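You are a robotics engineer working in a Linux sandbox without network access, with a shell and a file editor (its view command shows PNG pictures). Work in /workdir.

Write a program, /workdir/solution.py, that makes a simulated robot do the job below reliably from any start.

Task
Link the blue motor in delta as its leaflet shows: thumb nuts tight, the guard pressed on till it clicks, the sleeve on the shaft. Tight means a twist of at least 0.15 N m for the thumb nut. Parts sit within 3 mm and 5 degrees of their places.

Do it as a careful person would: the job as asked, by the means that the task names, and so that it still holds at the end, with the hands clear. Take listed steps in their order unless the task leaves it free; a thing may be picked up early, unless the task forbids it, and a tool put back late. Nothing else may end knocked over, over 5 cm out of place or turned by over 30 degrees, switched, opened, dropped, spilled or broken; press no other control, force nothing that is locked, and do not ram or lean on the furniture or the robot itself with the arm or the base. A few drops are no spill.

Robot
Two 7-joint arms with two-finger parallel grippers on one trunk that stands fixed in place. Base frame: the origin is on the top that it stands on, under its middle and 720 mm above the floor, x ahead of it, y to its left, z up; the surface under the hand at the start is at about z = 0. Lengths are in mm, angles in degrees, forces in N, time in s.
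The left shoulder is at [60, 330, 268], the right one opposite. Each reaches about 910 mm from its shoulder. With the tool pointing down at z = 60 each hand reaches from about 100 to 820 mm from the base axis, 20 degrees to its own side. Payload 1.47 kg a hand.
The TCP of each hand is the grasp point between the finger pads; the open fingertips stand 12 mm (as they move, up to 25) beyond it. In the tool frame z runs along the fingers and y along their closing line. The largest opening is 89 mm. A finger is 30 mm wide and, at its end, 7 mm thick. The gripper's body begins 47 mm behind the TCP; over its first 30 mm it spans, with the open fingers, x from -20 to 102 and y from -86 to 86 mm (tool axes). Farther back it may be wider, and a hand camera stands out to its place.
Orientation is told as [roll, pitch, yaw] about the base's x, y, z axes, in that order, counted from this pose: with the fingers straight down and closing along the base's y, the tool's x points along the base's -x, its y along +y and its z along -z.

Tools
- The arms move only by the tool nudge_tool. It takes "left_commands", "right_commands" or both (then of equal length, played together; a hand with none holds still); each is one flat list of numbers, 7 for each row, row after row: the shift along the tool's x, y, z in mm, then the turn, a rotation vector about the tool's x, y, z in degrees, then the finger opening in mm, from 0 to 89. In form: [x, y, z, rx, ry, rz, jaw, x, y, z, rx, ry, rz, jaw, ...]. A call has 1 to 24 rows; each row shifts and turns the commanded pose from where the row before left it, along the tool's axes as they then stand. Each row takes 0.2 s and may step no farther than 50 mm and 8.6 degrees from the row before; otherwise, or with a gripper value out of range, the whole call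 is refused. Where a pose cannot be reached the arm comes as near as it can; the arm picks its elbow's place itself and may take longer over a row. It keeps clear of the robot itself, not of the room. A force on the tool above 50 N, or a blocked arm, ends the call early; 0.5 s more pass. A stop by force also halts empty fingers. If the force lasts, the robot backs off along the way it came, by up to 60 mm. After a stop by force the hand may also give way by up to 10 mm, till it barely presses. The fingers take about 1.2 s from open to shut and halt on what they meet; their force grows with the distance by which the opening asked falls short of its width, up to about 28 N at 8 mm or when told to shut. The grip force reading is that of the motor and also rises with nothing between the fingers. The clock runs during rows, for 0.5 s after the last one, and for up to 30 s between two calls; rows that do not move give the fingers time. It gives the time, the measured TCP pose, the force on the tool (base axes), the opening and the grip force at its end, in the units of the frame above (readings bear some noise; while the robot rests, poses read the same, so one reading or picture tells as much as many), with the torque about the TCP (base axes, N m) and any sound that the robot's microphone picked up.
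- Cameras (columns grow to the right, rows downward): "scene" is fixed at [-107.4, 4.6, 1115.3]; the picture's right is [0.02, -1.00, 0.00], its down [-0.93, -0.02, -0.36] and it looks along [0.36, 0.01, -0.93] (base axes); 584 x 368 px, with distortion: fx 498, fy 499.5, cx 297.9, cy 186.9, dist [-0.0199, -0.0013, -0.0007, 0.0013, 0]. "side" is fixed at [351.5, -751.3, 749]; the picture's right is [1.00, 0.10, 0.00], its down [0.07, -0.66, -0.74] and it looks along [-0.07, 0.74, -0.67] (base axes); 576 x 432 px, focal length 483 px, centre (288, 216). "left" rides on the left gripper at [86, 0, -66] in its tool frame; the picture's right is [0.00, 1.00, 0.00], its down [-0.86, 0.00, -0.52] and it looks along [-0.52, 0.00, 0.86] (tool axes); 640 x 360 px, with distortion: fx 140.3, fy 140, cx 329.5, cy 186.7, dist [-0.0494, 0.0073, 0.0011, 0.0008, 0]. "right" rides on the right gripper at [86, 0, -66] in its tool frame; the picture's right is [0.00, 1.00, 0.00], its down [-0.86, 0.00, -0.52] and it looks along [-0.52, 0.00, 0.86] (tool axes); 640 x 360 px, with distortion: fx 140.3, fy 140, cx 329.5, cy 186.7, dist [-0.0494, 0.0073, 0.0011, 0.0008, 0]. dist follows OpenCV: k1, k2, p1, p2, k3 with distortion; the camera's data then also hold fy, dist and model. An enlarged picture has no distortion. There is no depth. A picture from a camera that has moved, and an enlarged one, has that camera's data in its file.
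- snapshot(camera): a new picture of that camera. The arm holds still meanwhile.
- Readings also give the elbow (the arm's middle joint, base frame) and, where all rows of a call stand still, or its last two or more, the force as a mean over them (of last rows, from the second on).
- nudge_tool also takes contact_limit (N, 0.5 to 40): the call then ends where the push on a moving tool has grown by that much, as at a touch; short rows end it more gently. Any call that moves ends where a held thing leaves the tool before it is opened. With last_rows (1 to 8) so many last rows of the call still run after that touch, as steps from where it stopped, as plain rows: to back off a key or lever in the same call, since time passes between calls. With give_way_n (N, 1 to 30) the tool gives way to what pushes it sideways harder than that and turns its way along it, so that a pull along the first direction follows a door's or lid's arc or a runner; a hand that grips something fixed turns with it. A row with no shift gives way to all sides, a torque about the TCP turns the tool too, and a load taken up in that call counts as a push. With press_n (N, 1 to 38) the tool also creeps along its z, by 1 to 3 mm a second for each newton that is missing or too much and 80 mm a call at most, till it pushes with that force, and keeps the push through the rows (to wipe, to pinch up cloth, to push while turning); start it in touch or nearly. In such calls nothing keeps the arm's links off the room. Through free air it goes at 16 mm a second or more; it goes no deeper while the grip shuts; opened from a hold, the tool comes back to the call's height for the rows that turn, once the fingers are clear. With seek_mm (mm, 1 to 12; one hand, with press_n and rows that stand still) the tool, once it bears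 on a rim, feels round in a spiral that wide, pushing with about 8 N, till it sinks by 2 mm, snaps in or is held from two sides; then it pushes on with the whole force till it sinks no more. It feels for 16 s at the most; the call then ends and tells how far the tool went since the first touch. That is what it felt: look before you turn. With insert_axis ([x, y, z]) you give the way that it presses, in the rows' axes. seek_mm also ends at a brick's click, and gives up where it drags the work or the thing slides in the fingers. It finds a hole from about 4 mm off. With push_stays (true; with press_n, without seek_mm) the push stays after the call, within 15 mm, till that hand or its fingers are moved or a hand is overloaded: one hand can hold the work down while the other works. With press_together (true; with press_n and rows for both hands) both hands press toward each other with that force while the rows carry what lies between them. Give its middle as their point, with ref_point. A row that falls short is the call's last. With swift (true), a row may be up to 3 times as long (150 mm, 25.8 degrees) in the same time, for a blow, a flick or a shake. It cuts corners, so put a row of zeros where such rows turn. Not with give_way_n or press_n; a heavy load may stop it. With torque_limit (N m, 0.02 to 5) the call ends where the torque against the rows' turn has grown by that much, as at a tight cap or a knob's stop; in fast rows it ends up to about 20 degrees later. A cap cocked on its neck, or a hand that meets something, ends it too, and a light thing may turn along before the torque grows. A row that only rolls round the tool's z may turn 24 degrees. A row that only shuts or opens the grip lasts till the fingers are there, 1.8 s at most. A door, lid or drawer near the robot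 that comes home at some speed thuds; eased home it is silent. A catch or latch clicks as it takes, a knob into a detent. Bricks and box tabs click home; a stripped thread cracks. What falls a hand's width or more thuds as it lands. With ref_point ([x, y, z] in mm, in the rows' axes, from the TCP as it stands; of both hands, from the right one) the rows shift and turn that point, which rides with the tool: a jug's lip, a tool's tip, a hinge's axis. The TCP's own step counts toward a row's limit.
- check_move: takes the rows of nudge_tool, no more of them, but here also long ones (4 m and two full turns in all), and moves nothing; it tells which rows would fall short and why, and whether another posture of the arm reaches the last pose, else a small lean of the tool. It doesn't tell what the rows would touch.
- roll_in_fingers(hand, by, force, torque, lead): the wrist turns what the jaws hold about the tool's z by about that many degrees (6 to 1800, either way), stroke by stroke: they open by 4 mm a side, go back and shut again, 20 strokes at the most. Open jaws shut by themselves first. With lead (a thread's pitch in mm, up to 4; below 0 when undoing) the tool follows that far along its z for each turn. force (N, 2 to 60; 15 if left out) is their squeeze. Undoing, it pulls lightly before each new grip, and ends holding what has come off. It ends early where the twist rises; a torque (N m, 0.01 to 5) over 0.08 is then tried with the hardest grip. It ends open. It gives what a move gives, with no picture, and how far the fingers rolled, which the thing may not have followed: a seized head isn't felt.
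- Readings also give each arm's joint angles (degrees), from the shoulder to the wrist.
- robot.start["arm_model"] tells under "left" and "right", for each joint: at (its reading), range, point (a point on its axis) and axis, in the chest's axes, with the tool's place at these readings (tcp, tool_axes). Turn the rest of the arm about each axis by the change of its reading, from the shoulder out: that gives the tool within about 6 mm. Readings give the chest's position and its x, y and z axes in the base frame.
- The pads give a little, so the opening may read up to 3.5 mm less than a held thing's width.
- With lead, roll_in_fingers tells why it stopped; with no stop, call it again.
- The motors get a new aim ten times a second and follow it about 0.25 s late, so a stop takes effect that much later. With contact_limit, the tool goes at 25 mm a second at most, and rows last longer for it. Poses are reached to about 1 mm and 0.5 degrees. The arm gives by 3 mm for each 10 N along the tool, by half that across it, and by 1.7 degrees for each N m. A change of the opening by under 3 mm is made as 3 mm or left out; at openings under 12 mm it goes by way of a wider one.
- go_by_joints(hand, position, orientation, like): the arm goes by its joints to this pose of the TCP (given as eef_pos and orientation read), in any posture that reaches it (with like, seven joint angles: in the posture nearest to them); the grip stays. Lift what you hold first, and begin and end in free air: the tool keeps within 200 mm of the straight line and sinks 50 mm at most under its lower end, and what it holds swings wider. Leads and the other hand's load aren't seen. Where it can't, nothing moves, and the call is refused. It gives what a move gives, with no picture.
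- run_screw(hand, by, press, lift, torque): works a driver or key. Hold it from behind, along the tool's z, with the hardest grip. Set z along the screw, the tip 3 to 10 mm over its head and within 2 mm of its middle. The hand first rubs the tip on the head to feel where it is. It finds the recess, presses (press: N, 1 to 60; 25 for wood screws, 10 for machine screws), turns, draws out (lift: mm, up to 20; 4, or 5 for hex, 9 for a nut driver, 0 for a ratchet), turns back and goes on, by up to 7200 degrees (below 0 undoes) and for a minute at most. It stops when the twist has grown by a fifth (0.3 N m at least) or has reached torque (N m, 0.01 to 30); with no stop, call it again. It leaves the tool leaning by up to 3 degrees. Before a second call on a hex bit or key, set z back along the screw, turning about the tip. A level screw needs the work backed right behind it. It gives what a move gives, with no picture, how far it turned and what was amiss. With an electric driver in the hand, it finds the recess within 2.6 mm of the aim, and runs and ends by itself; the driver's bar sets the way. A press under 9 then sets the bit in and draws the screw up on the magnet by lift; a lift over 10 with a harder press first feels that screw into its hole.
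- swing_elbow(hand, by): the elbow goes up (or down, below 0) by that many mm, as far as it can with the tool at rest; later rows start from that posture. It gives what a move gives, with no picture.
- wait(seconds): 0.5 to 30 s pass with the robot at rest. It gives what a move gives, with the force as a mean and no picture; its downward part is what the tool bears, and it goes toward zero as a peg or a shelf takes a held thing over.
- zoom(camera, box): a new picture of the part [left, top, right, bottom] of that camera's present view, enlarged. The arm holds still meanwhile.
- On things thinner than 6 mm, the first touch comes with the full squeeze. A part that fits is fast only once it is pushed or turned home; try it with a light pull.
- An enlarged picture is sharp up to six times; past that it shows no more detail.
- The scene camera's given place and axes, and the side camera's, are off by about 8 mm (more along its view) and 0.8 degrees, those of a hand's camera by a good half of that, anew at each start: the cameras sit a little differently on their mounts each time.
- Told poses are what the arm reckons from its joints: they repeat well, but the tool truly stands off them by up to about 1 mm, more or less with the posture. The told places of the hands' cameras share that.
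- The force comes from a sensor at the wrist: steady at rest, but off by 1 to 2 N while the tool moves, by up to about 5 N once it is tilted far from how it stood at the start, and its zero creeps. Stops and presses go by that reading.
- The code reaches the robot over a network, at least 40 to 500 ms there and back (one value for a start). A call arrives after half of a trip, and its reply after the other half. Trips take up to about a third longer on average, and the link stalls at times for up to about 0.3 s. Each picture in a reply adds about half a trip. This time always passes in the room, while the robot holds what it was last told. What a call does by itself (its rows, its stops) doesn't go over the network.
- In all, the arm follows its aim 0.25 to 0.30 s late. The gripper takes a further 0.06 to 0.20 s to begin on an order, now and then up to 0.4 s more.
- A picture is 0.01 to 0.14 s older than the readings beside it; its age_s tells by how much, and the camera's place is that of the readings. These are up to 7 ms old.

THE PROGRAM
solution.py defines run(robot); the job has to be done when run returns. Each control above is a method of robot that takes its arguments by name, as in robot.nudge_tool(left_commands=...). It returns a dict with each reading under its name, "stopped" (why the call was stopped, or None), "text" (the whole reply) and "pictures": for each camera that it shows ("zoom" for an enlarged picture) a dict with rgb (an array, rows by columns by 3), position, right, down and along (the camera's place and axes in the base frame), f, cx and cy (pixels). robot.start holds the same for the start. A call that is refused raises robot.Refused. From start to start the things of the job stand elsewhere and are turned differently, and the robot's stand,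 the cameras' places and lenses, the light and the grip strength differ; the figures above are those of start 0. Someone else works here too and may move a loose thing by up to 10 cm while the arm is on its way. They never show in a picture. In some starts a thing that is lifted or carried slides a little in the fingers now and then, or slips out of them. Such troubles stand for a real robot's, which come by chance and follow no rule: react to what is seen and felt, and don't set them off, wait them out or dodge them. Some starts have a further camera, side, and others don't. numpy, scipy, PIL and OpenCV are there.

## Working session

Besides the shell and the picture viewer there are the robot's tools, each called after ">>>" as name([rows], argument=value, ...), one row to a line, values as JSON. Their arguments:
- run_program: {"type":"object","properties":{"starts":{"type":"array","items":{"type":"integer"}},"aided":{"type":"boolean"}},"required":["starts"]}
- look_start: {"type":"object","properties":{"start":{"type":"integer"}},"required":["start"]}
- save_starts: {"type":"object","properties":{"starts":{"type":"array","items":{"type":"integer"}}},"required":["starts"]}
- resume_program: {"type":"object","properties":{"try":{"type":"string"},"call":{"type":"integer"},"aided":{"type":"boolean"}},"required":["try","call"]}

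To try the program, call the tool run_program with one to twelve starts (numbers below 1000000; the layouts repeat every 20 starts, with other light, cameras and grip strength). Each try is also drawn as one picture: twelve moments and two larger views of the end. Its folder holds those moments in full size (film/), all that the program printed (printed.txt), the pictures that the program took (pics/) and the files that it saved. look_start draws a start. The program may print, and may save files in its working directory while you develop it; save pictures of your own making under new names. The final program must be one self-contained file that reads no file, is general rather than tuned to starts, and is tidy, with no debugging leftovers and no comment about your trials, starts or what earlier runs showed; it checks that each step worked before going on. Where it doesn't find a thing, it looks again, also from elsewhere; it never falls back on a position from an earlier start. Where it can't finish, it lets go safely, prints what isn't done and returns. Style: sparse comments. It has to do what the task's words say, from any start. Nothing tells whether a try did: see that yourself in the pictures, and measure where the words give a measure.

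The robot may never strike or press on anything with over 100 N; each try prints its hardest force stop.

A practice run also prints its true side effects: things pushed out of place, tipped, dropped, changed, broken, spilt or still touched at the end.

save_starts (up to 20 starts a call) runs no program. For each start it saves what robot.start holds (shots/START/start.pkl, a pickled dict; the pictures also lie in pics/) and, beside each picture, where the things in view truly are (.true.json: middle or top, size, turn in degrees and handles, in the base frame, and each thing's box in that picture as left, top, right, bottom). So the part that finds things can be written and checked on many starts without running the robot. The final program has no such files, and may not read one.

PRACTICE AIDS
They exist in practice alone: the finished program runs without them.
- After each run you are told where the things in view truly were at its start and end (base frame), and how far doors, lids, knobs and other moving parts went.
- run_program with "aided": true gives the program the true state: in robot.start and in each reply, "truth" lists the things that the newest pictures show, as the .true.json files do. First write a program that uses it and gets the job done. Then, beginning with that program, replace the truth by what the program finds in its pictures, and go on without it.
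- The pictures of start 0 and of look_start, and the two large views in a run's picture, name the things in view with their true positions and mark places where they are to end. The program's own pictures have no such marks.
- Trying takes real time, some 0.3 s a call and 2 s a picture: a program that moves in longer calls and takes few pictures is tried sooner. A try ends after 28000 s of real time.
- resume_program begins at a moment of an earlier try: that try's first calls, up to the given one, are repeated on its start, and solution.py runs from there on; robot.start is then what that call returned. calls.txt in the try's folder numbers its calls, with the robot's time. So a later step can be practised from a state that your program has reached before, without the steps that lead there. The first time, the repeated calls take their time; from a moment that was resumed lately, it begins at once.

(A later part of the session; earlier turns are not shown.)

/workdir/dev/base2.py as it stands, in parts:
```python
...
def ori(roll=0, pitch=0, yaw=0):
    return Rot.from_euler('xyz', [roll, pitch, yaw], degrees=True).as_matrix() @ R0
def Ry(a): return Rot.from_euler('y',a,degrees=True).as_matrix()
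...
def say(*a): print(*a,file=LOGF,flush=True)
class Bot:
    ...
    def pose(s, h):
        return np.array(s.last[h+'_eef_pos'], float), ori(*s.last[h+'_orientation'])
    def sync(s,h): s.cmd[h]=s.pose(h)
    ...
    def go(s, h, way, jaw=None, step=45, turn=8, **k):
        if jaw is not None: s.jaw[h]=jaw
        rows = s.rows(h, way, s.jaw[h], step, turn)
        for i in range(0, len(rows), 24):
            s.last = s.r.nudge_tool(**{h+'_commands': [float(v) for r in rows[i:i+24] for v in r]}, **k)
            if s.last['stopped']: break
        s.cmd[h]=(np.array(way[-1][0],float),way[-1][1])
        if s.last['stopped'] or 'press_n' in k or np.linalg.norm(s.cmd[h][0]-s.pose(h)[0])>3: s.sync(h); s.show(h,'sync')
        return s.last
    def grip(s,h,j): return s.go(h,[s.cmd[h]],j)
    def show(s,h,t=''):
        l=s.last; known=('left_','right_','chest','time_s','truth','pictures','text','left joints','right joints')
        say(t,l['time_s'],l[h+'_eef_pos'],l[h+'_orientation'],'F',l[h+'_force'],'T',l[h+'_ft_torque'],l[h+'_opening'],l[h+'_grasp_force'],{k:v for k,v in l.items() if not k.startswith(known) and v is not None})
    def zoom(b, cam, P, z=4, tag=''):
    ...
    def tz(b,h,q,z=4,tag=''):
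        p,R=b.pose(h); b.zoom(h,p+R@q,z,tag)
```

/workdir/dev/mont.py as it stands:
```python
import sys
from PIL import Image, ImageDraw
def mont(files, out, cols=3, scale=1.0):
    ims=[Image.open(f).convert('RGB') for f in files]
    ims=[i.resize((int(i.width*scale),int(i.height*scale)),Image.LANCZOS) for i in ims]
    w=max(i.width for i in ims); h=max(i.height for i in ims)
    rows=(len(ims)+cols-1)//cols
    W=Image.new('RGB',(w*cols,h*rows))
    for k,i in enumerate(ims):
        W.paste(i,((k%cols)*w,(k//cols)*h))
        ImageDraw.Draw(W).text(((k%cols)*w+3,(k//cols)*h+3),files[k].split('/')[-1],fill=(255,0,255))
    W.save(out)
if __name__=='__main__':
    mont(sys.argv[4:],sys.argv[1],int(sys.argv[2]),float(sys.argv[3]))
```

```bash
cd /workdir; D=$(ls -d runs/* | tail -1); cat $D/log.txt | cut -c1-420; python3 dev/mont.py /tmp/a.png 5 0.62 $(ls $D/pics/*.png | grep -v 000_)
```

```text
at link 11.7 [295.7, 334.7, 37.6] [-0.1, 0.0, -180.0] F [-0.1, 0.0, 0.0] T [0.0, -0.01, 0.0] 39.8 0.1 {}
grip 13.5 [295.6, 334.7, 37.3] [-0.1, 0.1, -180.0] F [0.0, -0.1, 0.1] T [0.02, 0.01, 0.0] 14.8 27.8 {}
over 17.2 [353.0, 19.4, 203.6] [-0.1, 0.1, 180.0] F [-0.2, 0.0, -0.2] T [0.0, -0.02, 0.0] 14.8 27.8 {}
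sync 19.7 [353.3, 19.5, 195.0] [-0.1, 0.0, -180.0] F [0.3, 0.0, -0.2] T [0.0, 0.04, 0.0] 14.8 27.4 {'stopped': "stopped in row 7 (left hand): the force on the tool changed by as much as was asked; the commanded pose now lies on the row's line, as far along as the tool got", 'stopped in row 7 (left hand)': "the force on the tool changed by as much as was asked; the commanded pose now lies on the row's line, as far alo
down 19.7 [353.3, 19.5, 195.0] [-0.1, 0.0, -180.0] F [0.3, 0.0, -0.2] T [0.0, 0.04, 0.0] 14.8 27.4 {'stopped': "stopped in row 7 (left hand): the force on the tool changed by as much as was asked; the commanded pose now lies on the row's line, as far along as the tool got", 'stopped in row 7 (left hand)': "the force on the tool changed by as much as was asked; the commanded pose now lies on the row's line, as far alo
sync 37.7 [352.3, 20.9, 182.4] [0.7, 0.7, 179.9] F [-3.8, -3.8, 11.9] T [-0.04, 0.0, 0.14] 14.8 27.8 {'the left tool went since the first touch': [-1.2, 1.5, -0.6]}
seek 37.7 [352.3, 20.9, 182.4] [0.7, 0.7, 179.9] F [-3.8, -3.8, 11.9] T [-0.04, 0.0, 0.14] 14.8 27.8 {'the left tool went since the first touch': [-1.2, 1.5, -0.6]}
open 39.5 [352.3, 20.9, 182.4] [0.8, 0.7, 179.9] F [0.1, 0.0, 0.2] T [0.0, 0.03, 0.0] 26.1 0.2 {}
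sync 40.5 [353.1, 24.0, 221.2] [-0.5, -0.4, 179.9] F [0.2, 0.2, 0.1] T [-0.02, 0.02, -0.01] 26.1 0.0 {}
at link 47.3 [371.0, 403.9, 37.4] [0.0, 0.0, 85.9] F [0.1, -0.2, 0.2] T [0.03, 0.02, 0.01] 40.2 0.1 {}
grip 48.9 [371.9, 403.9, 37.7] [-0.1, 0.0, 85.9] F [0.1, 0.0, 0.2] T [0.01, 0.0, 0.0] 14.8 27.6 {}
over 53.4 [355.0, 58.8, 204.2] [0.2, 0.0, 179.8] F [-0.1, -0.1, 0.2] T [0.02, -0.02, 0.0] 14.8 27.9 {}
sync 55.6 [355.2, 59.3, 196.7] [0.2, -0.1, 179.8] F [0.2, 0.0, 0.8] T [0.02, 0.02, 0.0] 14.8 27.5 {'stopped': "stopped in row 6 (left hand): the force on the tool changed by as much as was asked; the commanded pose now lies on the row's line, as far along as the tool got", 'stopped in row 6 (left hand)': "the force on the tool changed by as much as was asked; the commanded pose now lies on the row's line, as far alon
down 55.6 [355.2, 59.3, 196.7] [0.2, -0.1, 179.8] F [0.2, 0.0, 0.8] T [0.02, 0.02, 0.0] 14.8 27.5 {'stopped': "stopped in row 6 (left hand): the force on the tool changed by as much as was asked; the commanded pose now lies on the row's line, as far along as the tool got", 'stopped in row 6 (left hand)': "the force on the tool changed by as much as was asked; the commanded pose now lies on the row's line, as far alon
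sync 60.8 [352.7, 60.3, 183.6] [0.2, 0.0, -179.7] F [0.2, -0.2, 0.5] T [0.06, 0.04, 0.01] 14.8 27.7 {'stopped': 'stopped in row 3 (left hand): it sank and bears again, or is held from two sides; the commanded pose is now the measured one', 'the left tool went since the first touch': [-2.6, 1.5, -13.1], 'stopped in row 3 (left hand)': 'it sank and bears again, or is held from two sides; the commanded pose is now the m
seek 60.8 [352.7, 60.3, 183.6] [0.2, 0.0, -179.7] F [0.2, -0.2, 0.5] T [0.06, 0.04, 0.01] 14.8 27.7 {'stopped': 'stopped in row 3 (left hand): it sank and bears again, or is held from two sides; the commanded pose is now the measured one', 'the left tool went since the first touch': [-2.6, 1.5, -13.1], 'stopped in row 3 (left hand)': 'it sank and bears again, or is held from two sides; the commanded pose is now the m
open 62.1 [352.8, 60.3, 183.5] [0.2, -0.1, -179.7] F [0.3, -0.3, 0.0] T [0.05, 0.04, 0.0] 26.1 0.1 {}
sync 70.0 [237.7, -23.0, 58.9] [-5.5, 3.1, 108.1] F [-11.8, 10.8, 43.1] T [0.18, -3.21, 0.86] 44.5 12.2 {}
at link 70.0 [237.7, -23.0, 58.9] [-5.5, 3.1, 108.1] F [-11.8, 10.8, 43.1] T [0.18, -3.21, 0.86] 44.5 12.2 {}
sync 71.0 [237.7, -22.1, 59.0] [-6.5, 3.3, 108.5] F [0.1, -0.4, -1.1] T [0.09, 0.0, 0.01] 41.3 0.2 {'stopped': 'stopped in row 1 (left hand): the force on the tool passed its limit at 120 N (the readings are from after the stop); the commanded pose is now the measured one', 'stops so far': '1, the hardest at 120 N', 'stopped in row 1 (left hand)': 'the force on the tool passed its limit at 120 N (the readings are fro
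grip 71.0 [237.7, -22.1, 59.0] [-6.5, 3.3, 108.5] F [0.1, -0.4, -1.1] T [0.09, 0.0, 0.01] 41.3 0.2 {'stopped': 'stopped in row 1 (left hand): the force on the tool passed its limit at 120 N (the readings are from after the stop); the commanded pose is now the measured one', 'stops so far': '1, the hardest at 120 N', 'stopped in row 1 (left hand)': 'the force on the tool passed its limit at 120 N (the readings are fro
sync 75.0 [359.3, 98.1, 200.9] [0.1, -1.1, 179.6] F [0.0, -0.2, 0.1] T [0.03, 0.0, 0.0] 0.0 16.2 {'stops so far': '1, the hardest at 120 N'}
over 75.0 [359.3, 98.1, 200.9] [0.1, -1.1, 179.6] F [0.0, -0.2, 0.1] T [0.03, 0.0, 0.0] 0.0 16.2 {'stops so far': '1, the hardest at 120 N'}
sync 77.2 [357.8, 98.8, 192.6] [0.0, -0.6, 179.6] F [0.0, -0.1, 0.0] T [0.0, 0.01, 0.0] 0.0 16.4 {'stopped': "stopped in row 6 (left hand): the force on the tool changed by as much as was asked; the commanded pose now lies on the row's line, as far along as the tool got", 'stops so far': '1, the hardest at 120 N', 'stopped in row 6 (left hand)': "the force on the tool changed by as much as was asked; the commanded po
down 77.2 [357.8, 98.8, 192.6] [0.0, -0.6, 179.6] F [0.0, -0.1, 0.0] T [0.0, 0.01, 0.0] 0.0 16.4 {'stopped': "stopped in row 6 (left hand): the force on the tool changed by as much as was asked; the commanded pose now lies on the row's line, as far along as the tool got", 'stops so far': '1, the hardest at 120 N', 'stopped in row 6 (left hand)': "the force on the tool changed by as much as was asked; the commanded po
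sync 94.6 [359.8, 95.2, 192.3] [-0.2, -0.1, -179.4] F [1.4, 4.1, 7.6] T [0.14, -0.11, 0.05] 0.0 16.1 {'the left tool went since the first touch': [1.6, -3.3, -0.1], 'stops so far': '1, the hardest at 120 N'}
seek 94.6 [359.8, 95.2, 192.3] [-0.2, -0.1, -179.4] F [1.4, 4.1, 7.6] T [0.14, -0.11, 0.05] 0.0 16.1 {'the left tool went since the first touch': [1.6, -3.3, -0.1], 'stops so far': '1, the hardest at 120 N'}
open 96.7 [359.5, 95.2, 192.2] [-0.2, 0.0, -179.4] F [0.1, -0.2, 0.0] T [0.02, 0.02, 0.0] 26.1 0.1 {'stops so far': '1, the hardest at 120 N'}
sync 97.5 [355.1, 99.5, 224.7] [0.3, -0.1, 179.6] F [0.2, -0.1, 0.0] T [0.01, 0.02, 0.0] 26.1 0.0 {'stops so far': '1, the hardest at 120 N'}
at nut 107.6 [360.3, -128.0, 44.9] [-0.5, 0.3, -179.8] F [-0.6, -1.7, 2.9] T [0.3, -0.01, 0.06] 39.8 0.0 {'stops so far': '1, the hardest at 120 N'}
grip 109.1 [359.7, -127.9, 44.8] [0.0, 0.2, 180.0] F [-0.3, -0.1, 0.1] T [0.01, -0.03, 0.0] 20.7 27.5 {'stops so far': '1, the hardest at 120 N'}
over 112.0 [371.9, 20.1, 210.4] [0.0, 0.2, -180.0] F [-0.2, -0.6, 0.3] T [0.08, -0.02, 0.0] 20.7 27.3 {'stops so far': '1, the hardest at 120 N'}
sync 114.4 [372.5, 19.6, 199.1] [0.0, 0.2, 180.0] F [0.4, -0.2, 0.2] T [0.04, 0.0, -0.01] 20.7 27.7 {'stopped': "stopped in row 8 (right hand): the force on the tool changed by as much as was asked; the commanded pose now lies on the row's line, as far along as the tool got", 'stops so far': '1, the hardest at 120 N', 'stopped in row 8 (right hand)': "the force on the tool changed by as much as was asked; the command
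down 114.4 [372.5, 19.6, 199.1] [0.0, 0.2, 180.0] F [0.4, -0.2, 0.2] T [0.04, 0.0, -0.01] 20.7 27.7 {'stopped': "stopped in row 8 (right hand): the force on the tool changed by as much as was asked; the commanded pose now lies on the row's line, as far along as the tool got", 'stops so far': '1, the hardest at 120 N', 'stopped in row 8 (right hand)': "the force on the tool changed by as much as was asked; the command
sync 132.0 [373.0, 19.8, 198.7] [0.4, -0.4, 178.4] F [-10.9, -0.9, 5.7] T [0.04, 0.16, -0.01] 20.3 28.0 {'the right tool went since the first touch': [0.5, 0.1, -0.4], 'stops so far': '1, the hardest at 120 N'}
seek 132.0 [373.0, 19.8, 198.7] [0.4, -0.4, 178.4] F [-10.9, -0.9, 5.7] T [0.04, 0.16, -0.01] 20.3 28.0 {'the right tool went since the first touch': [0.5, 0.1, -0.4], 'stops so far': '1, the hardest at 120 N'}
roll 194.9 [374.6, 19.5, 196.9] [0.0, 0.1, 78.2] F [0.4, -0.3, -0.2] T [0.04, 0.06, 0.01] 31.6 0.1 {'stops so far': '1, the hardest at 120 N', 'fingers rolled': 1000.0, 'strokes': 7}
time_s: 194.9
left_eef_pos: [248.7, 559.7, 302.3]
left_orientation: [0.2, -0.4, 90.1]
left_force: [0.3, 0.0, 0.1]
left_mean force: [0.21, 0.03, 0.19]
left_ft_torque: [0.0, 0.04, 0.0]
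left_opening: 88.9
left_grasp_force: 0.1
left_joint angles: [20.7, -60.0, -43.1, 133.4, -37.0, 96.8, -99.2]
left_elbow: [-147.1, 447.0, 448.0]
right_eef_pos: [374.6, 19.5, 196.9]
right_orientation: [0.0, 0.1, 78.2]
ri
roll 254.8 [375.0, 19.6, 193.8] [0.7, -0.4, 77.9] F [0.1, -0.4, -0.2] T [0.05, 0.0, 0.0] 29.6 0.1 {'stops so far': '1, the hardest at 120 N', 'fingers rolled': 900.0, 'strokes': 6}
time_s: 254.8
left_eef_pos: [248.7, 559.7, 302.3]
left_orientation: [0.2, -0.4, 90.1]
left_force: [0.3, 0.3, 0.2]
left_mean force: [0.3, 0.23, 0.3]
left_ft_torque: [-0.05, 0.05, 0.0]
left_opening: 88.9
left_grasp_force: 0.0
left_joint angles: [20.7, -60.0, -43.1, 133.4, -37.0, 96.8, -99.2]
left_elbow: [-147.1, 446.0, 448.0]
right_eef_pos: [375.0, 19.6, 193.8]
right_orientation: [0.7, -0.4, 77.9]
r
roll 289.7 [374.9, 19.3, 192.3] [-0.5, -0.7, -153.8] F [0.5, -0.5, -0.1] T [0.07, 0.08, 0.01] 29.6 0.1 {'stopped': 'the twist at the wrist rose to the torque asked for', 'stops so far': '1, the hardest at 120 N', 'fingers rolled': 269.0, 'strokes': 4}
time_s: 289.7
left_eef_pos: [248.7, 559.7, 302.3]
left_orientation: [0.2, -0.4, 90.1]
left_force: [0.3, 0.3, 0.2]
left_mean force: [0.4, 0.17, 0.24]
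left_ft_torque: [-0.05, 0.05, 0.0]
left_opening: 88.9
left_grasp_force: 0.0
left_joint angles: [20.7, -60.0, -43.1, 133.4, -36.9, 96.8, -99.2]
left_elbow: [-147.1, 446.0, 448.0]
right_eef_pos: [374.9, 19.3, 192.3]
right_orientation: [-0.5, -0.7, -153.
at nut 297.4 [399.9, -307.7, 44.7] [-0.2, 0.0, -180.0] F [0.4, -0.4, 0.1] T [0.06, 0.06, 0.0] 39.8 0.1 {'stops so far': '1, the hardest at 120 N'}
grip 298.9 [399.9, -307.7, 44.8] [-0.2, 0.0, -180.0] F [0.5, -0.4, 0.2] T [0.07, 0.07, 0.0] 20.3 28.0 {'stops so far': '1, the hardest at 120 N'}
over 302.5 [334.9, 20.7, 211.4] [-0.3, 0.1, -180.0] F [0.2, -0.3, 0.0] T [0.03, 0.03, 0.01] 20.3 27.6 {'stops so far': '1, the hardest at 120 N'}
sync 304.6 [335.6, 20.3, 203.8] [-0.2, 0.0, -180.0] F [-0.1, -0.6, 0.1] T [0.05, 0.02, 0.01] 20.3 28.3 {'stopped': "stopped in row 6 (right hand): the force on the tool changed by as much as was asked; the commanded pose now lies on the row's line, as far along as the tool got", 'stops so far': '1, the hardest at 120 N', 'stopped in row 6 (right hand)': "the force on the tool changed by as much as was asked; the comm
down 304.6 [335.6, 20.3, 203.8] [-0.2, 0.0, -180.0] F [-0.1, -0.6, 0.1] T [0.05, 0.02, 0.01] 20.3 28.3 {'stopped': "stopped in row 6 (right hand): the force on the tool changed by as much as was asked; the commanded pose now lies on the row's line, as far along as the tool got", 'stops so far': '1, the hardest at 120 N', 'stopped in row 6 (right hand)': "the force on the tool changed by as much as was asked; the comm
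sync 313.0 [332.6, 19.3, 198.7] [0.1, -0.1, 179.5] F [0.6, 0.2, 0.5] T [0.09, 0.0, 0.01] 19.1 27.9 {'stopped': 'stopped in row 3 (right hand): it sank and bears again, or is held from two sides; the commanded pose is now the measured one', 'the right tool went since the first touch': [-3.3, -1.4, -4.8], 'stops so far': '1, the hardest at 120 N', 'stopped in row 3 (right hand)': 'it sank and bears again, or is held fr
seek 313.0 [332.6, 19.3, 198.7] [0.1, -0.1, 179.5] F [0.6, 0.2, 0.5] T [0.09, 0.0, 0.01] 19.1 27.9 {'stopped': 'stopped in row 3 (right hand): it sank and bears again, or is held from two sides; the commanded pose is now the measured one', 'the right tool went since the first touch': [-3.3, -1.4, -4.8], 'stops so far': '1, the hardest at 120 N', 'stopped in row 3 (right hand)': 'it sank and bears again, or is held fr
roll 375.9 [334.4, 19.4, 195.5] [0.0, 0.1, 79.7] F [0.1, -0.1, 0.1] T [0.01, 0.01, 0.0] 29.6 0.0 {'stops so far': '1, the hardest at 120 N', 'fingers rolled': 1000.0, 'strokes': 7}
time_s: 375.9
left_eef_pos: [248.7, 559.7, 302.3]
left_orientation: [0.2, -0.4, 90.1]
left_force: [0.4, -0.2, 0.2]
left_mean force: [0.36, -0.1, 0.29]
left_ft_torque: [0.04, 0.06, 0.0]
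left_opening: 88.9
left_grasp_force: 0.1
left_joint angles: [20.7, -59.9, -43.1, 133.4, -36.9, 96.7, -99.3]
left_elbow: [-147.1, 446.0, 448.0]
right_eef_pos: [334.4, 19.4, 195.5]
right_orientation: [0.0, 0.1, 79.7]

roll 446.5 [335.7, 20.3, 199.2] [1.0, -0.5, 78.3] F [0.1, -0.3, -0.1] T [0.05, 0.01, -0.01] 75.7 0.1 {'stops so far': '1, the hardest at 120 N', 'fingers rolled': 720.0, 'strokes': 5}
time_s: 446.5
left_eef_pos: [248.7, 559.7, 302.3]
left_orientation: [0.2, -0.4, 90.1]
left_force: [0.1, 0.0, 0.2]
left_mean force: [0.25, 0.03, 0.24]
left_ft_torque: [0.01, 0.02, 0.0]
left_opening: 88.9
left_grasp_force: 0.1
left_joint angles: [20.6, -59.9, -43.1, 133.4, -36.9, 96.7, -99.3]
left_elbow: [-147.1, 446.0, 448.0]
right_eef_pos: [335.7, 20.3, 199.2]
right_orientation: [1.0, -0.5, 78.3]

roll 493.1 [335.2, 19.1, 197.5] [-1.3, -0.1, -143.0] F [-0.1, -0.4, -0.4] T [0.06, 0.0, -0.02] 29.6 0.2 {'stopped': 'the twist at the wrist rose to the torque asked for', 'stops so far': '1, the hardest at 120 N', 'fingers rolled': 451.0, 'strokes': 5}
time_s: 493.1
left_eef_pos: [248.7, 559.7, 302.3]
left_orientation: [0.2, -0.4, 90.1]
left_force: [0.2, -0.1, 0.3]
left_mean force: [0.23, -0.1, 0.34]
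left_ft_torque: [0.02, 0.03, 0.0]
left_opening: 88.9
left_grasp_force: 0.1
left_joint angles: [20.6, -59.9, -43.1, 133.4, -36.9, 96.7, -99.3]
left_elbow: [-147.1, 446.0, 448.0]
right_eef_pos: [335.2, 19.1, 197.5]
right_orientation: [-1.3, -0.1, -143
```

View /tmp/a.png

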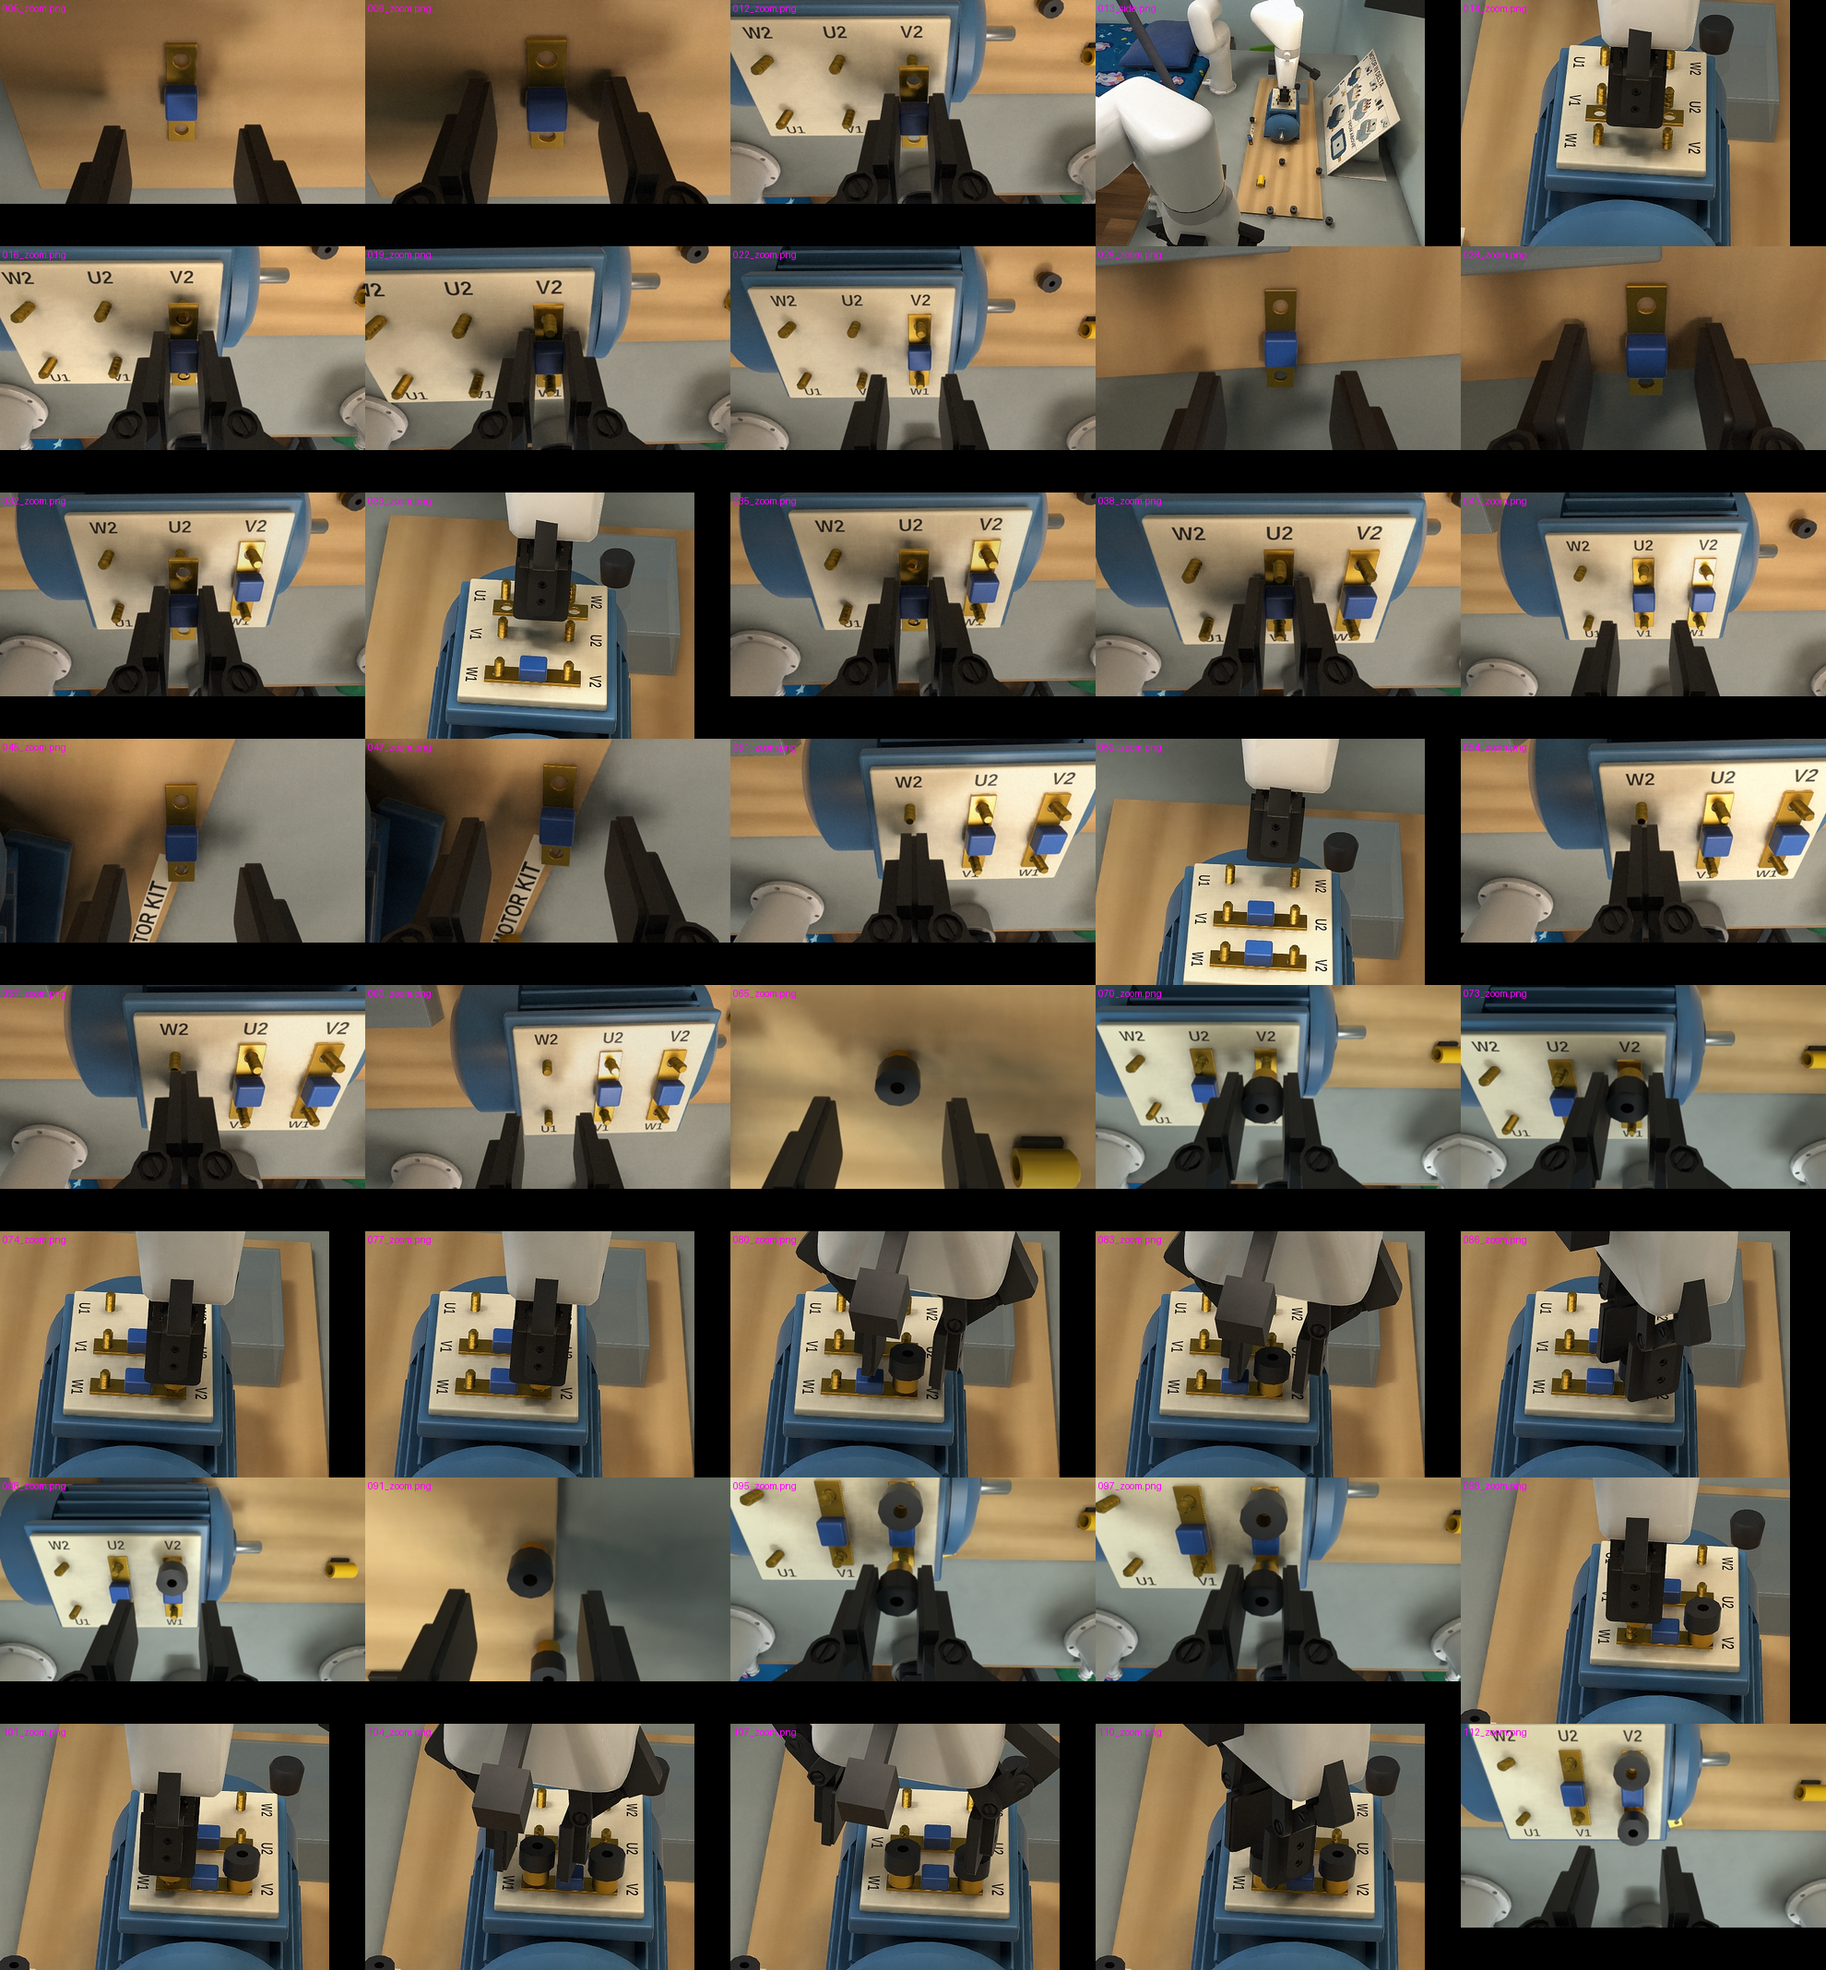

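```bash
cd /workdir; D=runs/008_start0; ls -l --time-style=full-iso $D/pics | awk '{print $7,$9}' | grep png | cut -c1-8,19- | tr '\n' ' '; ls -l --time-style=full-iso $D solution.py | cut -c30-
```

```text
00:00:00 000_left.png 00:00:00 000_right.png 00:00:00 000_scene.png 00:00:00 000_side.png 00:00:00 005_zoom.png 00:00:00 008_zoom.png 00:00:00 012_zoom.png 00:00:00 013_side.png 00:00:00 014_zoom.png 00:00:00 016_zoom.png 00:00:00 019_zoom.png 00:00:00 022_zoom.png 00:00:00 026_zoom.png 00:00:00 028_zoom.png 00:00:00 032_zoom.png 00:00:00 033_zoom.png 00:00:00 035_zoom.png 00:00:00 038_zoom.png 00:00:00 041_zoom.png 00:00:00 045_zoom.png 00:00:00 047_zoom.png 00:00:00 051_zoom.png 00:00:00 052_zoom.png 00:00:00 054_zoom.png 00:00:00 057_zoom.png 00:00:00 060_zoom.png 00:00:00 065_zoom.png 00:00:00 070_zoom.png 00:00:00 073_zoom.png 00:00:00 074_zoom.png 00:00:00 077_zoom.png 00:00:00 080_zoom.png 00:00:00 083_zoom.png 00:00:00 086_zoom.png 00:00:00 088_zoom.png 00:00:00 091_zoom.png 00:00:00 095_zoom.png 00:00:00 097_zoom.png 00:00:00 098_zoom.png 00:00:00 101_zoom.png 00:00:00 104_zoom.png 00:00:00 107_zoom.png 00:00:00 110_zoom.png 00:00:00 112_zoom.png  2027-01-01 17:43:05.096685366 +0000 solution.py



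1756 1970-01-01 00:00:00.000000000 +0000 calls.txt
4096 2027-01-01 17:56:01.693059124 +0000 film
7574 1970-01-01 00:00:00.000000000 +0000 film.png
7078 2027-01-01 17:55:51.977058823 +0000 log.pkl
4866 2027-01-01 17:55:50.169058767 +0000 log.txt
4096 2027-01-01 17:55:51.949900684 +0000 pics
   0 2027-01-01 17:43:15.731884102 +0000 printed.txt
5827 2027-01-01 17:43:15.451395976 +0000 solution.py
```

```bash
cd /workdir; python3 - <<'EOF'
s=open('dev/base2.py').read()
s=s.replace("{k:v for k,v in l.items() if not k.startswith(known) and v is not None})","{k:(v[:70] if isinstance(v,str) else v) for k,v in l.items() if not k.startswith(known+('stopped in',)) and v is not None})").replace("s.sync(h); s.show(h,'sync')","s.sync(h)")
open('dev/base2.py','w').write(s)
EOF
cat dev/base2.py > solution.py; cat >> solution.py <<'EOF'
def run(robot):
    b = Bot(robot); C=np.array([353,60,155.4]); Z=np.array([0,0,1.])
    b.go('right', [((250,-560,300), ori(0,0,-90))], 89)
    h='left'; R=ori(0,0,180); P=np.array([410,285,79.])
    b.go(h, [((410,285,280), R),(P+Z*60,R)], 50)
    b.tz(h,(0,0,100),2,'guardpre')
    b.go(h, [(P,R)], step=10,contact_limit=6); b.show(h,'at')
    b.grip(h,0); b.show(h,'grip')
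    Q=np.array([353,60,218.])
    b.go(h, [((410,285,290),R),(Q+Z*72,R),(Q+Z*30,R)]); b.show(h,'over')
    b.tz(h,(0,0,50),1.6,'guardover'); b.zoom('side',C+Z*30,4)
    b.go(h, [(Q-Z*5,R)], step=2, contact_limit=4); b.show(h,'down')
    b.tz(h,(0,0,50),1.6,'guarddown'); b.zoom('side',C+Z*10,4)
    for f in (6,12,18,24,30,36):
        b.go(h,[b.cmd[h]]*5,press_n=f); b.show(h,'press %d'%f)
        if 'click' in b.last['text']: say(b.last['text']); break
    b.zoom('side',C+Z*10,4)
    p,_=b.pose(h)
    b.go(h, [(p+Z*4,R)], step=1, contact_limit=4); b.show(h,'pull')
    b.go(h, [(p,R)], step=1, contact_limit=8); b.show(h,'back')
    b.grip(h,45); b.go(h, [(Q+Z*50,R)]); b.tz(h,(0,0,100),2,'guarddone')
    b.go(h, [(Q+Z*80,R),((250,560,300), ori(0,0,90))], 89)
    h='right'; R=ori(0,0,90)
    b.go(h, [((330,-250,280), ori(0,0,-180)),((353,-130,280),R),((353,-120,170),R)], 45)
    b.tz(h,(-50,0,90),2.5,'shaft'); b.show(h,'shaft'); say(b.last[h+'_joint angles'])
    R=R@Ry(0)
    b.go(h, [((353,-140,130),R@Ry(-20))]); b.tz(h,(-50,0,70),2.5,'shaft2'); b.show(h,'shaft'); say(b.last[h+'_joint angles'])
    P=np.array([296,-223,42.])
    b.go(h, [((296,-223,150),R),(P+Z*35,R)]);b.tz(h,(0,0,50),4,'sleevepre')
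    b.go(h, [(P,R)], step=5,contact_limit=4); b.show(h,'at'); say(b.last[h+'_joint angles'])
    b.grip(h,0); b.show(h,'grip'); b.tz(h,(0,0,25),4,'sleevegrip')
    Q=np.array([353,-70-16.5-11,101.])
    b.go(h, [(P+Z*70,R),(Q+[0,-10,0],R)]); b.show(h,'before')
    b.tz(h,(-20,0,25),3,'sleevebefore'); b.zoom('side',(353,-70,80),6); b.zoom('scene',(353,-70,80),6)
    b.go(h, [(Q+[0,32,0],R)], step=2, contact_limit=4); b.show(h,'in')
    b.zoom('scene',(353,-70,80),6)
    if b.pose(h)[0][1]<Q[1]+4:
        b.go(h,[b.cmd[h]]*3,press_n=8,seek_mm=5,insert_axis=[-1,0,0]); b.show(h,'seek')
    for f in (8,14,20):
        b.go(h,[b.cmd[h]]*6,press_n=f,insert_axis=[-1,0,0]); b.show(h,'press %d'%f)
    b.zoom('scene',(353,-70,80),6)
    b.grip(h,45); p,_=b.pose(h); b.go(h,[(p+[0,-30,60],R)]); b.tz(h,(-30,0,90),3,'sleevedone')
    b.zoom('side',(353,-70,80),6); b.zoom('scene',(353,-70,80),6)
EOF
```

```text
(no output)
```

>>> run_program(starts=[0], aided=true)

```text
start 0: the program ran to its end; ended at 75 s after 53 calls; force stops 0; side effects: none; picture: runs/009_start0/film.png
truly, at the start (base frame, mm): blue strap link middle [236.0, -18.0, 15.0], turned -163.0 degrees; blue strap link middle [370.0, 404.0, 15.0], turned 176.0 degrees; blue strap link middle [296.0, 335.0, 15.0], turned -90.0 degrees; shaft sleeve middle [296.0, -212.0, 21.0], turned 89.0 degrees; thumb nut middle [232.0, 81.0, 21.0], turned -162.0 degrees; thumb nut middle [401.0, -308.0, 21.0], turned -60.0 degrees; thumb nut middle [503.0, -328.0, 12.0], turned -35.0 degrees; thumb nut middle [483.0, -156.0, 21.0], turned 115.0 degrees; thumb nut middle [360.0, -128.0, 21.0], turned -82.0 degrees; thumb nut middle [333.0, -317.0, 21.0], turned -107.0 degrees; clear guard middle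 [410.0, 285.0, 39.0], turned -90.0 degrees; blue motor middle [353.0, 52.0, 89.0], turned -90.0 degrees; motor kit board middle [358.0, 50.0, 7.0], turned -90.0 degrees; motor leaflet middle [616.0, 54.0, 133.0], turned -92.0 degrees
truly, at the end (base frame, mm): blue strap link middle [236.0, -18.0, 15.0], turned -163.0 degrees; blue strap link middle [370.0, 404.0, 15.0], turned 176.0 degrees; blue strap link middle [296.0, 335.0, 15.0], turned -90.0 degrees; shaft sleeve middle [351.0, -58.0, 77.0], turned -1.0 degrees; thumb nut middle [232.0, 81.0, 21.0], turned -162.0 degrees; thumb nut middle [401.0, -308.0, 21.0], turned -60.0 degrees; thumb nut middle [503.0, -328.0, 12.0], turned -35.0 degrees; thumb nut middle [483.0, -156.0, 21.0], turned 115.0 degrees; thumb nut middle [360.0, -128.0, 21.0], turned -82.0 degrees; thumb nut middle [333.0, -317.0, 21.0], turned -107.0 degrees; clear guard middle [353.0, 61.0, 179.0], turned -91.0 degrees; blue motor middle [353.0, 53.0, 89.0], turned -91.0 degrees; motor kit board middle [358.0, 50.0, 7.0], turned -90.0 degrees; motor leaflet middle [616.0, 54.0, 133.0], turned -92.0 degrees
```

```bash
cd /workdir; D=$(ls -d runs/* | tail -1); cat $D/log.txt | cut -c1-300 | grep -v "^right_\|^left_\|^chest"; python3 dev/mont.py /tmp/a.png 5 0.6 $(ls $D/pics/*zoom.png | grep -v 000_)
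```

```text
at 13.0 [410.0, 284.9, 80.3] [0.0, 0.0, -179.9] F [0.0, 0.0, 0.3] T [0.0, -0.01, 0.01] 49.9 0.1 {}
grip 14.4 [409.9, 284.9, 80.2] [0.0, 0.0, -179.9] F [-0.1, 0.1, 0.4] T [0.11, -0.02, 0.02] 25.7 27.7 {}
over 17.6 [353.0, 59.7, 249.2] [0.1, 0.0, -180.0] F [0.1, 0.2, -1.1] T [-0.02, 0.0, 0.0] 25.7 28.0 {}
down 22.0 [353.7, 60.1, 221.2] [0.0, 0.0, -179.9] F [-0.3, 0.2, 0.0] T [0.01, 0.01, 0.01] 25.7 27.7 {'stopped': 'stopped in row 17 (left hand): the force on the tool changed by as muc'}
press 6 23.9 [353.8, 60.0, 221.1] [0.0, 0.0, -179.9] F [-1.8, 1.4, 4.1] T [0.07, 0.04, 0.0] 25.7 27.9 {}
press 12 25.6 [353.9, 59.8, 221.0] [0.0, 0.1, -179.9] F [-4.5, 3.8, 11.5] T [0.15, 0.13, 0.0] 25.7 27.6 {}
press 18 27.2 [354.1, 59.7, 221.0] [0.0, 0.2, -179.9] F [-7.3, 5.8, 17.3] T [0.23, 0.14, 0.0] 25.7 28.0 {}
press 24 28.8 [354.1, 59.2, 220.5] [0.1, 0.4, -180.0] F [-7.5, 6.0, 23.4] T [0.24, 0.13, -0.02] 25.7 27.8 {}
press 30 30.5 [353.6, 59.9, 219.6] [0.1, 0.4, -179.9] F [-11.9, 10.2, 28.7] T [0.2, 0.19, 0.01] 25.7 28.0 {'heard': 'snap'}
press 36 32.1 [355.8, 59.9, 213.7] [0.3, 0.5, -179.9] F [-8.6, 10.7, 29.7] T [0.12, 0.16, -0.02] 25.7 27.9 {}
pull 33.3 [355.8, 60.0, 213.7] [0.3, 0.2, -179.8] F [2.9, -0.8, -0.1] T [0.0, -0.07, -0.03] 25.7 27.5 {'stopped': 'stopped in row 2 (left hand): the force on the tool changed by as much'}
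back 34.1 [355.8, 60.0, 213.7] [0.2, -0.1, -179.8] F [5.2, -0.8, -1.2] T [-0.22, -0.07, -0.05] 25.7 27.9 {}
shaft 47.6 [351.3, -119.5, 171.2] [0.0, -0.1, 90.3] F [0.4, -0.1, -0.2] T [0.02, 0.05, -0.01] 45.2 0.1 {}
[-33.1, -39.8, 62.8, 141.9, 39.0, 64.8, 93.8]
shaft 49.2 [351.7, -139.7, 130.5] [-0.4, -20.0, 90.1] F [0.6, 0.7, 0.1] T [-0.09, 0.07, 0.0] 45.2 0.0 {}
[-27.6, -31.0, 51.9, 154.3, 56.9, 53.5, 72.9]
at 53.4 [295.3, -222.6, 41.9] [-0.1, -0.3, 90.1] F [-0.1, -0.3, -0.1] T [0.05, -0.01, 0.0] 45.2 0.2 {}
[-23.3, -27.2, 59.5, 168.7, 45.0, 34.1, 83.6]
grip 54.9 [295.9, -222.5, 42.7] [-0.3, -0.3, 90.0] F [2.4, -0.5, 1.2] T [0.05, -0.08, -0.01] 21.8 28.0 {}
before 56.7 [351.4, -106.8, 101.6] [0.0, -0.3, 90.1] F [-0.2, -0.2, -0.1] T [0.03, -0.03, 0.01] 21.8 27.8 {}
in 59.5 [351.8, -96.4, 101.2] [-0.1, -0.1, 89.9] F [0.1, -0.9, 0.4] T [0.03, -0.01, 0.0] 21.8 27.4 {'stopped': 'stopped in row 8 (right hand): the force on the tool changed by as muc'}
seek 66.1 [350.7, -67.6, 98.7] [-1.7, 1.1, 89.8] F [0.0, -1.3, -0.1] T [0.06, -0.02, -0.01] 21.8 27.5 {'stopped': 'stopped in row 3 (right hand): it sank and bears again, or is held fro', 'the right tool went since the first touch': [-1.0, 28.6, -2.8]}
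press 8 67.9 [350.8, -67.5, 98.6] [-1.6, 1.2, 89.5] F [-1.4, -6.8, 2.5] T [0.0, 0.03, 0.01] 21.8 27.5 {}
press 14 69.8 [350.9, -67.1, 98.3] [-1.5, 1.6, 89.3] F [-2.4, -13.9, 5.2] T [-0.11, 0.04, 0.03] 21.8 27.7 {}
press 20 71.6 [351.0, -66.6, 97.7] [-1.4, 2.0, 89.1] F [-1.7, -19.1, 5.1] T [-0.28, 0.04, 0.05] 21.8 28.4 {}
```

View /tmp/a.png

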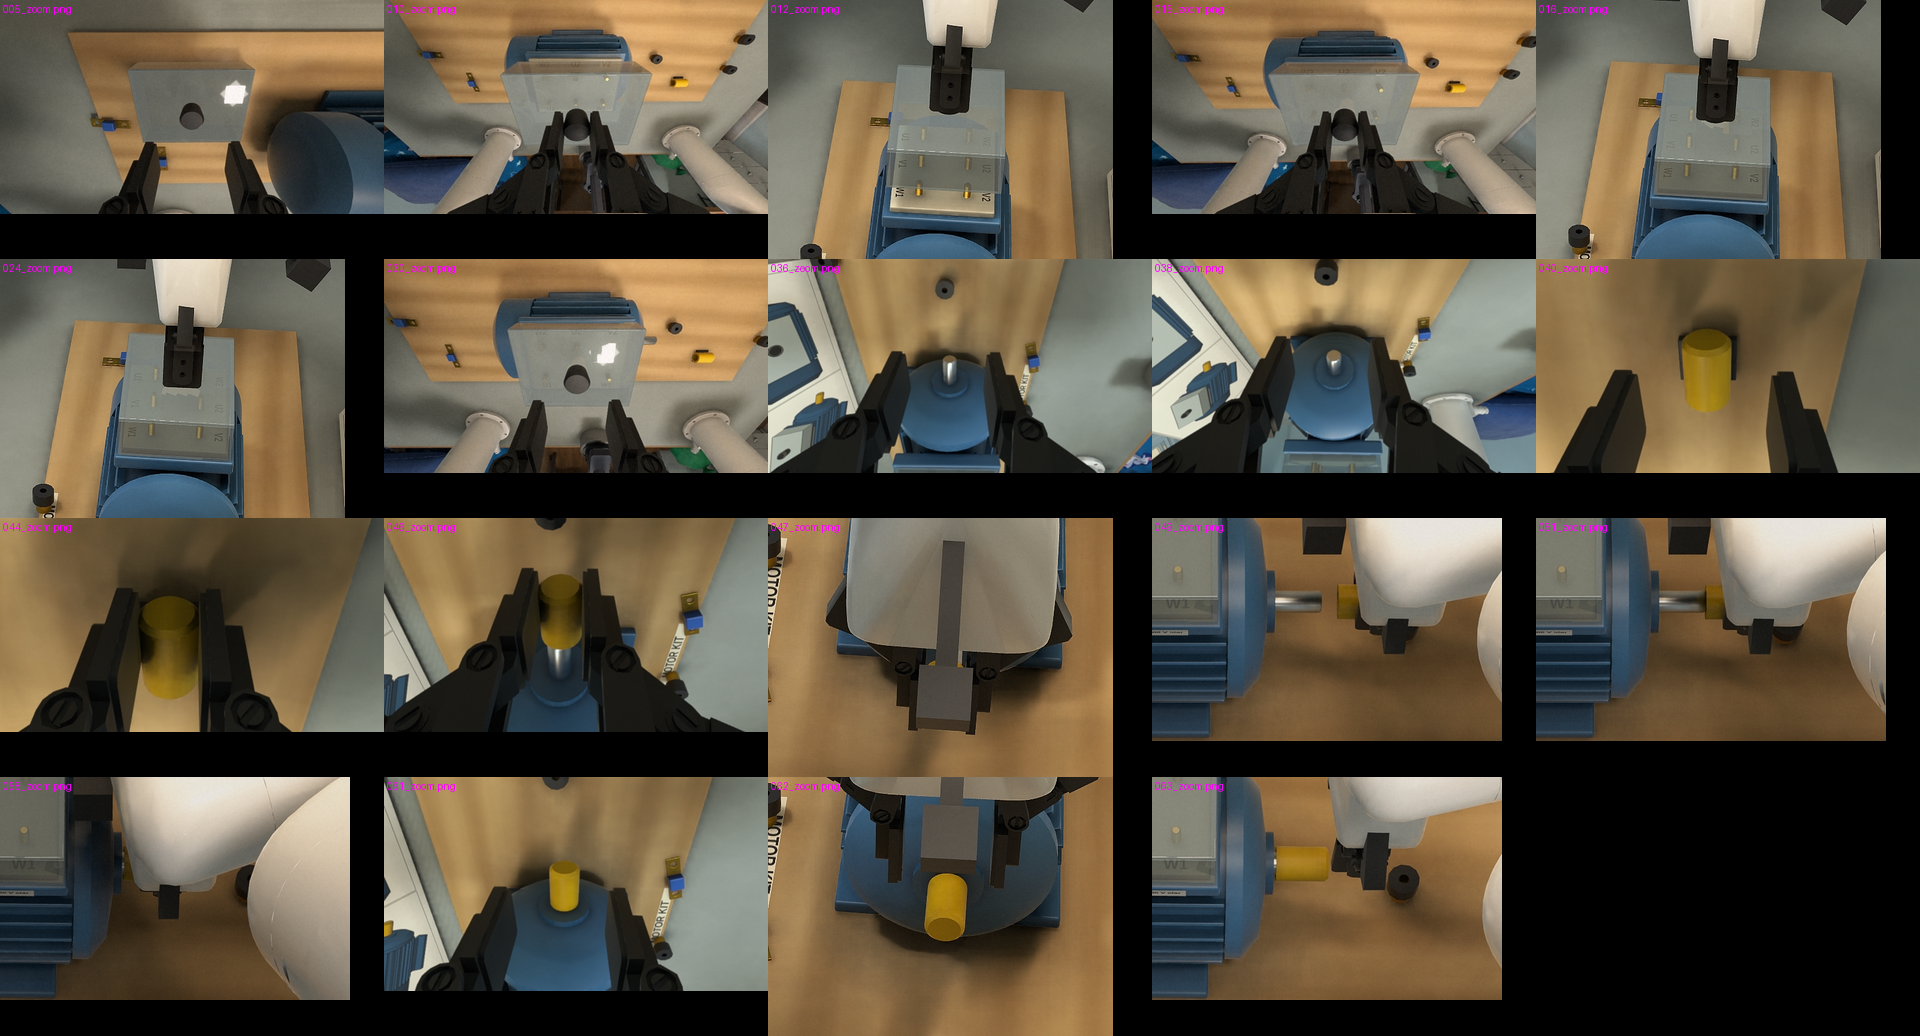

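```bash
cd /workdir; cat dev/base2.py > solution.py; cat >> solution.py <<'EOF'
def run(robot):
    b = Bot(robot); C=np.array([353,60,155.4]); Z=np.array([0,0,1.])
    h='left'
    b.go('right', [((250,-560,300), ori(0,0,-90))], 89)
    b.go(h, [((296,335,280), ori(0,0,90))], 30)
    R=ori(0,0,180); P=np.array([296,335,37.]); Q=C+[0,-40,27.6]
    b.go(h, [((296,335,280),R),(P+Z*35,R)], 30); b.go(h, [(P,R)], step=10); b.grip(h,0)
    b.go(h, [((296,335,260),R),(Q+Z*70,R),(Q+Z*18,R)]); b.show(h,'over')
    b.go(h, [(Q-Z*3,R)], step=2, contact_limit=8); b.show(h,'down')
    b.go(h,[b.cmd[h]]*5,press_n=8); b.show(h,'press')
    b.grip(h,26); b.go(h, [(Q+Z*100,R),((250,560,300), ori(0,0,90))])
    h='right'
    R=ori(0,0,-180); P=np.array([360,-128,9.4+14.5+25])
    b.go(h, [((360,-128,280),R),(P+Z*35,R)], 34)
    b.go(h, [(P,R)], step=10); b.grip(h,0); b.show(h,'grip')
    Q=C+[20,-40,1.5+14.5+25]; R=ori(0,0,0)
    b.go(h, [((360,-128,260),ori(0,0,-120)),(Q+Z*70,R),(Q+Z*16,R)]); b.show(h,'over')
    b.tz(h,(0,0,35),3,'nutover')
    b.go(h, [(Q+Z*3,R)], step=2, contact_limit=6); b.show(h,'down'); say(b.last[h+'_joint angles'])
    def call(rows,tag,**k):
        try:
            b.last=robot.nudge_tool(right_commands=[float(v) for r in rows for v in r],**k); b.show(h,tag); say('    ',b.last[h+'_joint angles'])
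        except robot.Refused as e: say('refused',e); return False
        return True
    call([[0,0,0,0,0,0,0]]*3,'press',press_n=4)
    for k in range(8):
        call([[0,0,0,0,0,0,0]]+[[0,0,1/15,0,0,24,0]]*12,'turn',torque_limit=0.1)
        if b.last['stopped']: break
        if k==0: call([[0,0,0,0,0,0,27]]+[[0,0,0,0,0,-24,27]]*12,'back')
        elif not call([[0,0,0,0,0,0,27]]+[[0,0,0,0,0,-48,27]]*6,'back',swift=True):
            call([[0,0,0,0,0,0,27]]+[[0,0,0,0,0,-24,27]]*12,'back')
        if k==6: break
    b.zoom('side',Q-Z*20,6)
    if b.last['stopped'] and b.last[h+'_joint angles'][6]>0:
        call([[0,0,0,0,0,0,27]]+[[0,0,0,0,0,-20,27]]*6,'back')
    call([[0,0,0,0,0,0,0]],'grip')
    call([[0,0,.02,0,0,8,0]]*24,'slow',torque_limit=0.06)
    for k in range(22):
        call([[0,0,0,0,0,3,0]],'step')
        if abs(b.last[h+'_ft_torque'][2])>1.2: break
EOF
```

```text
(no output)
```

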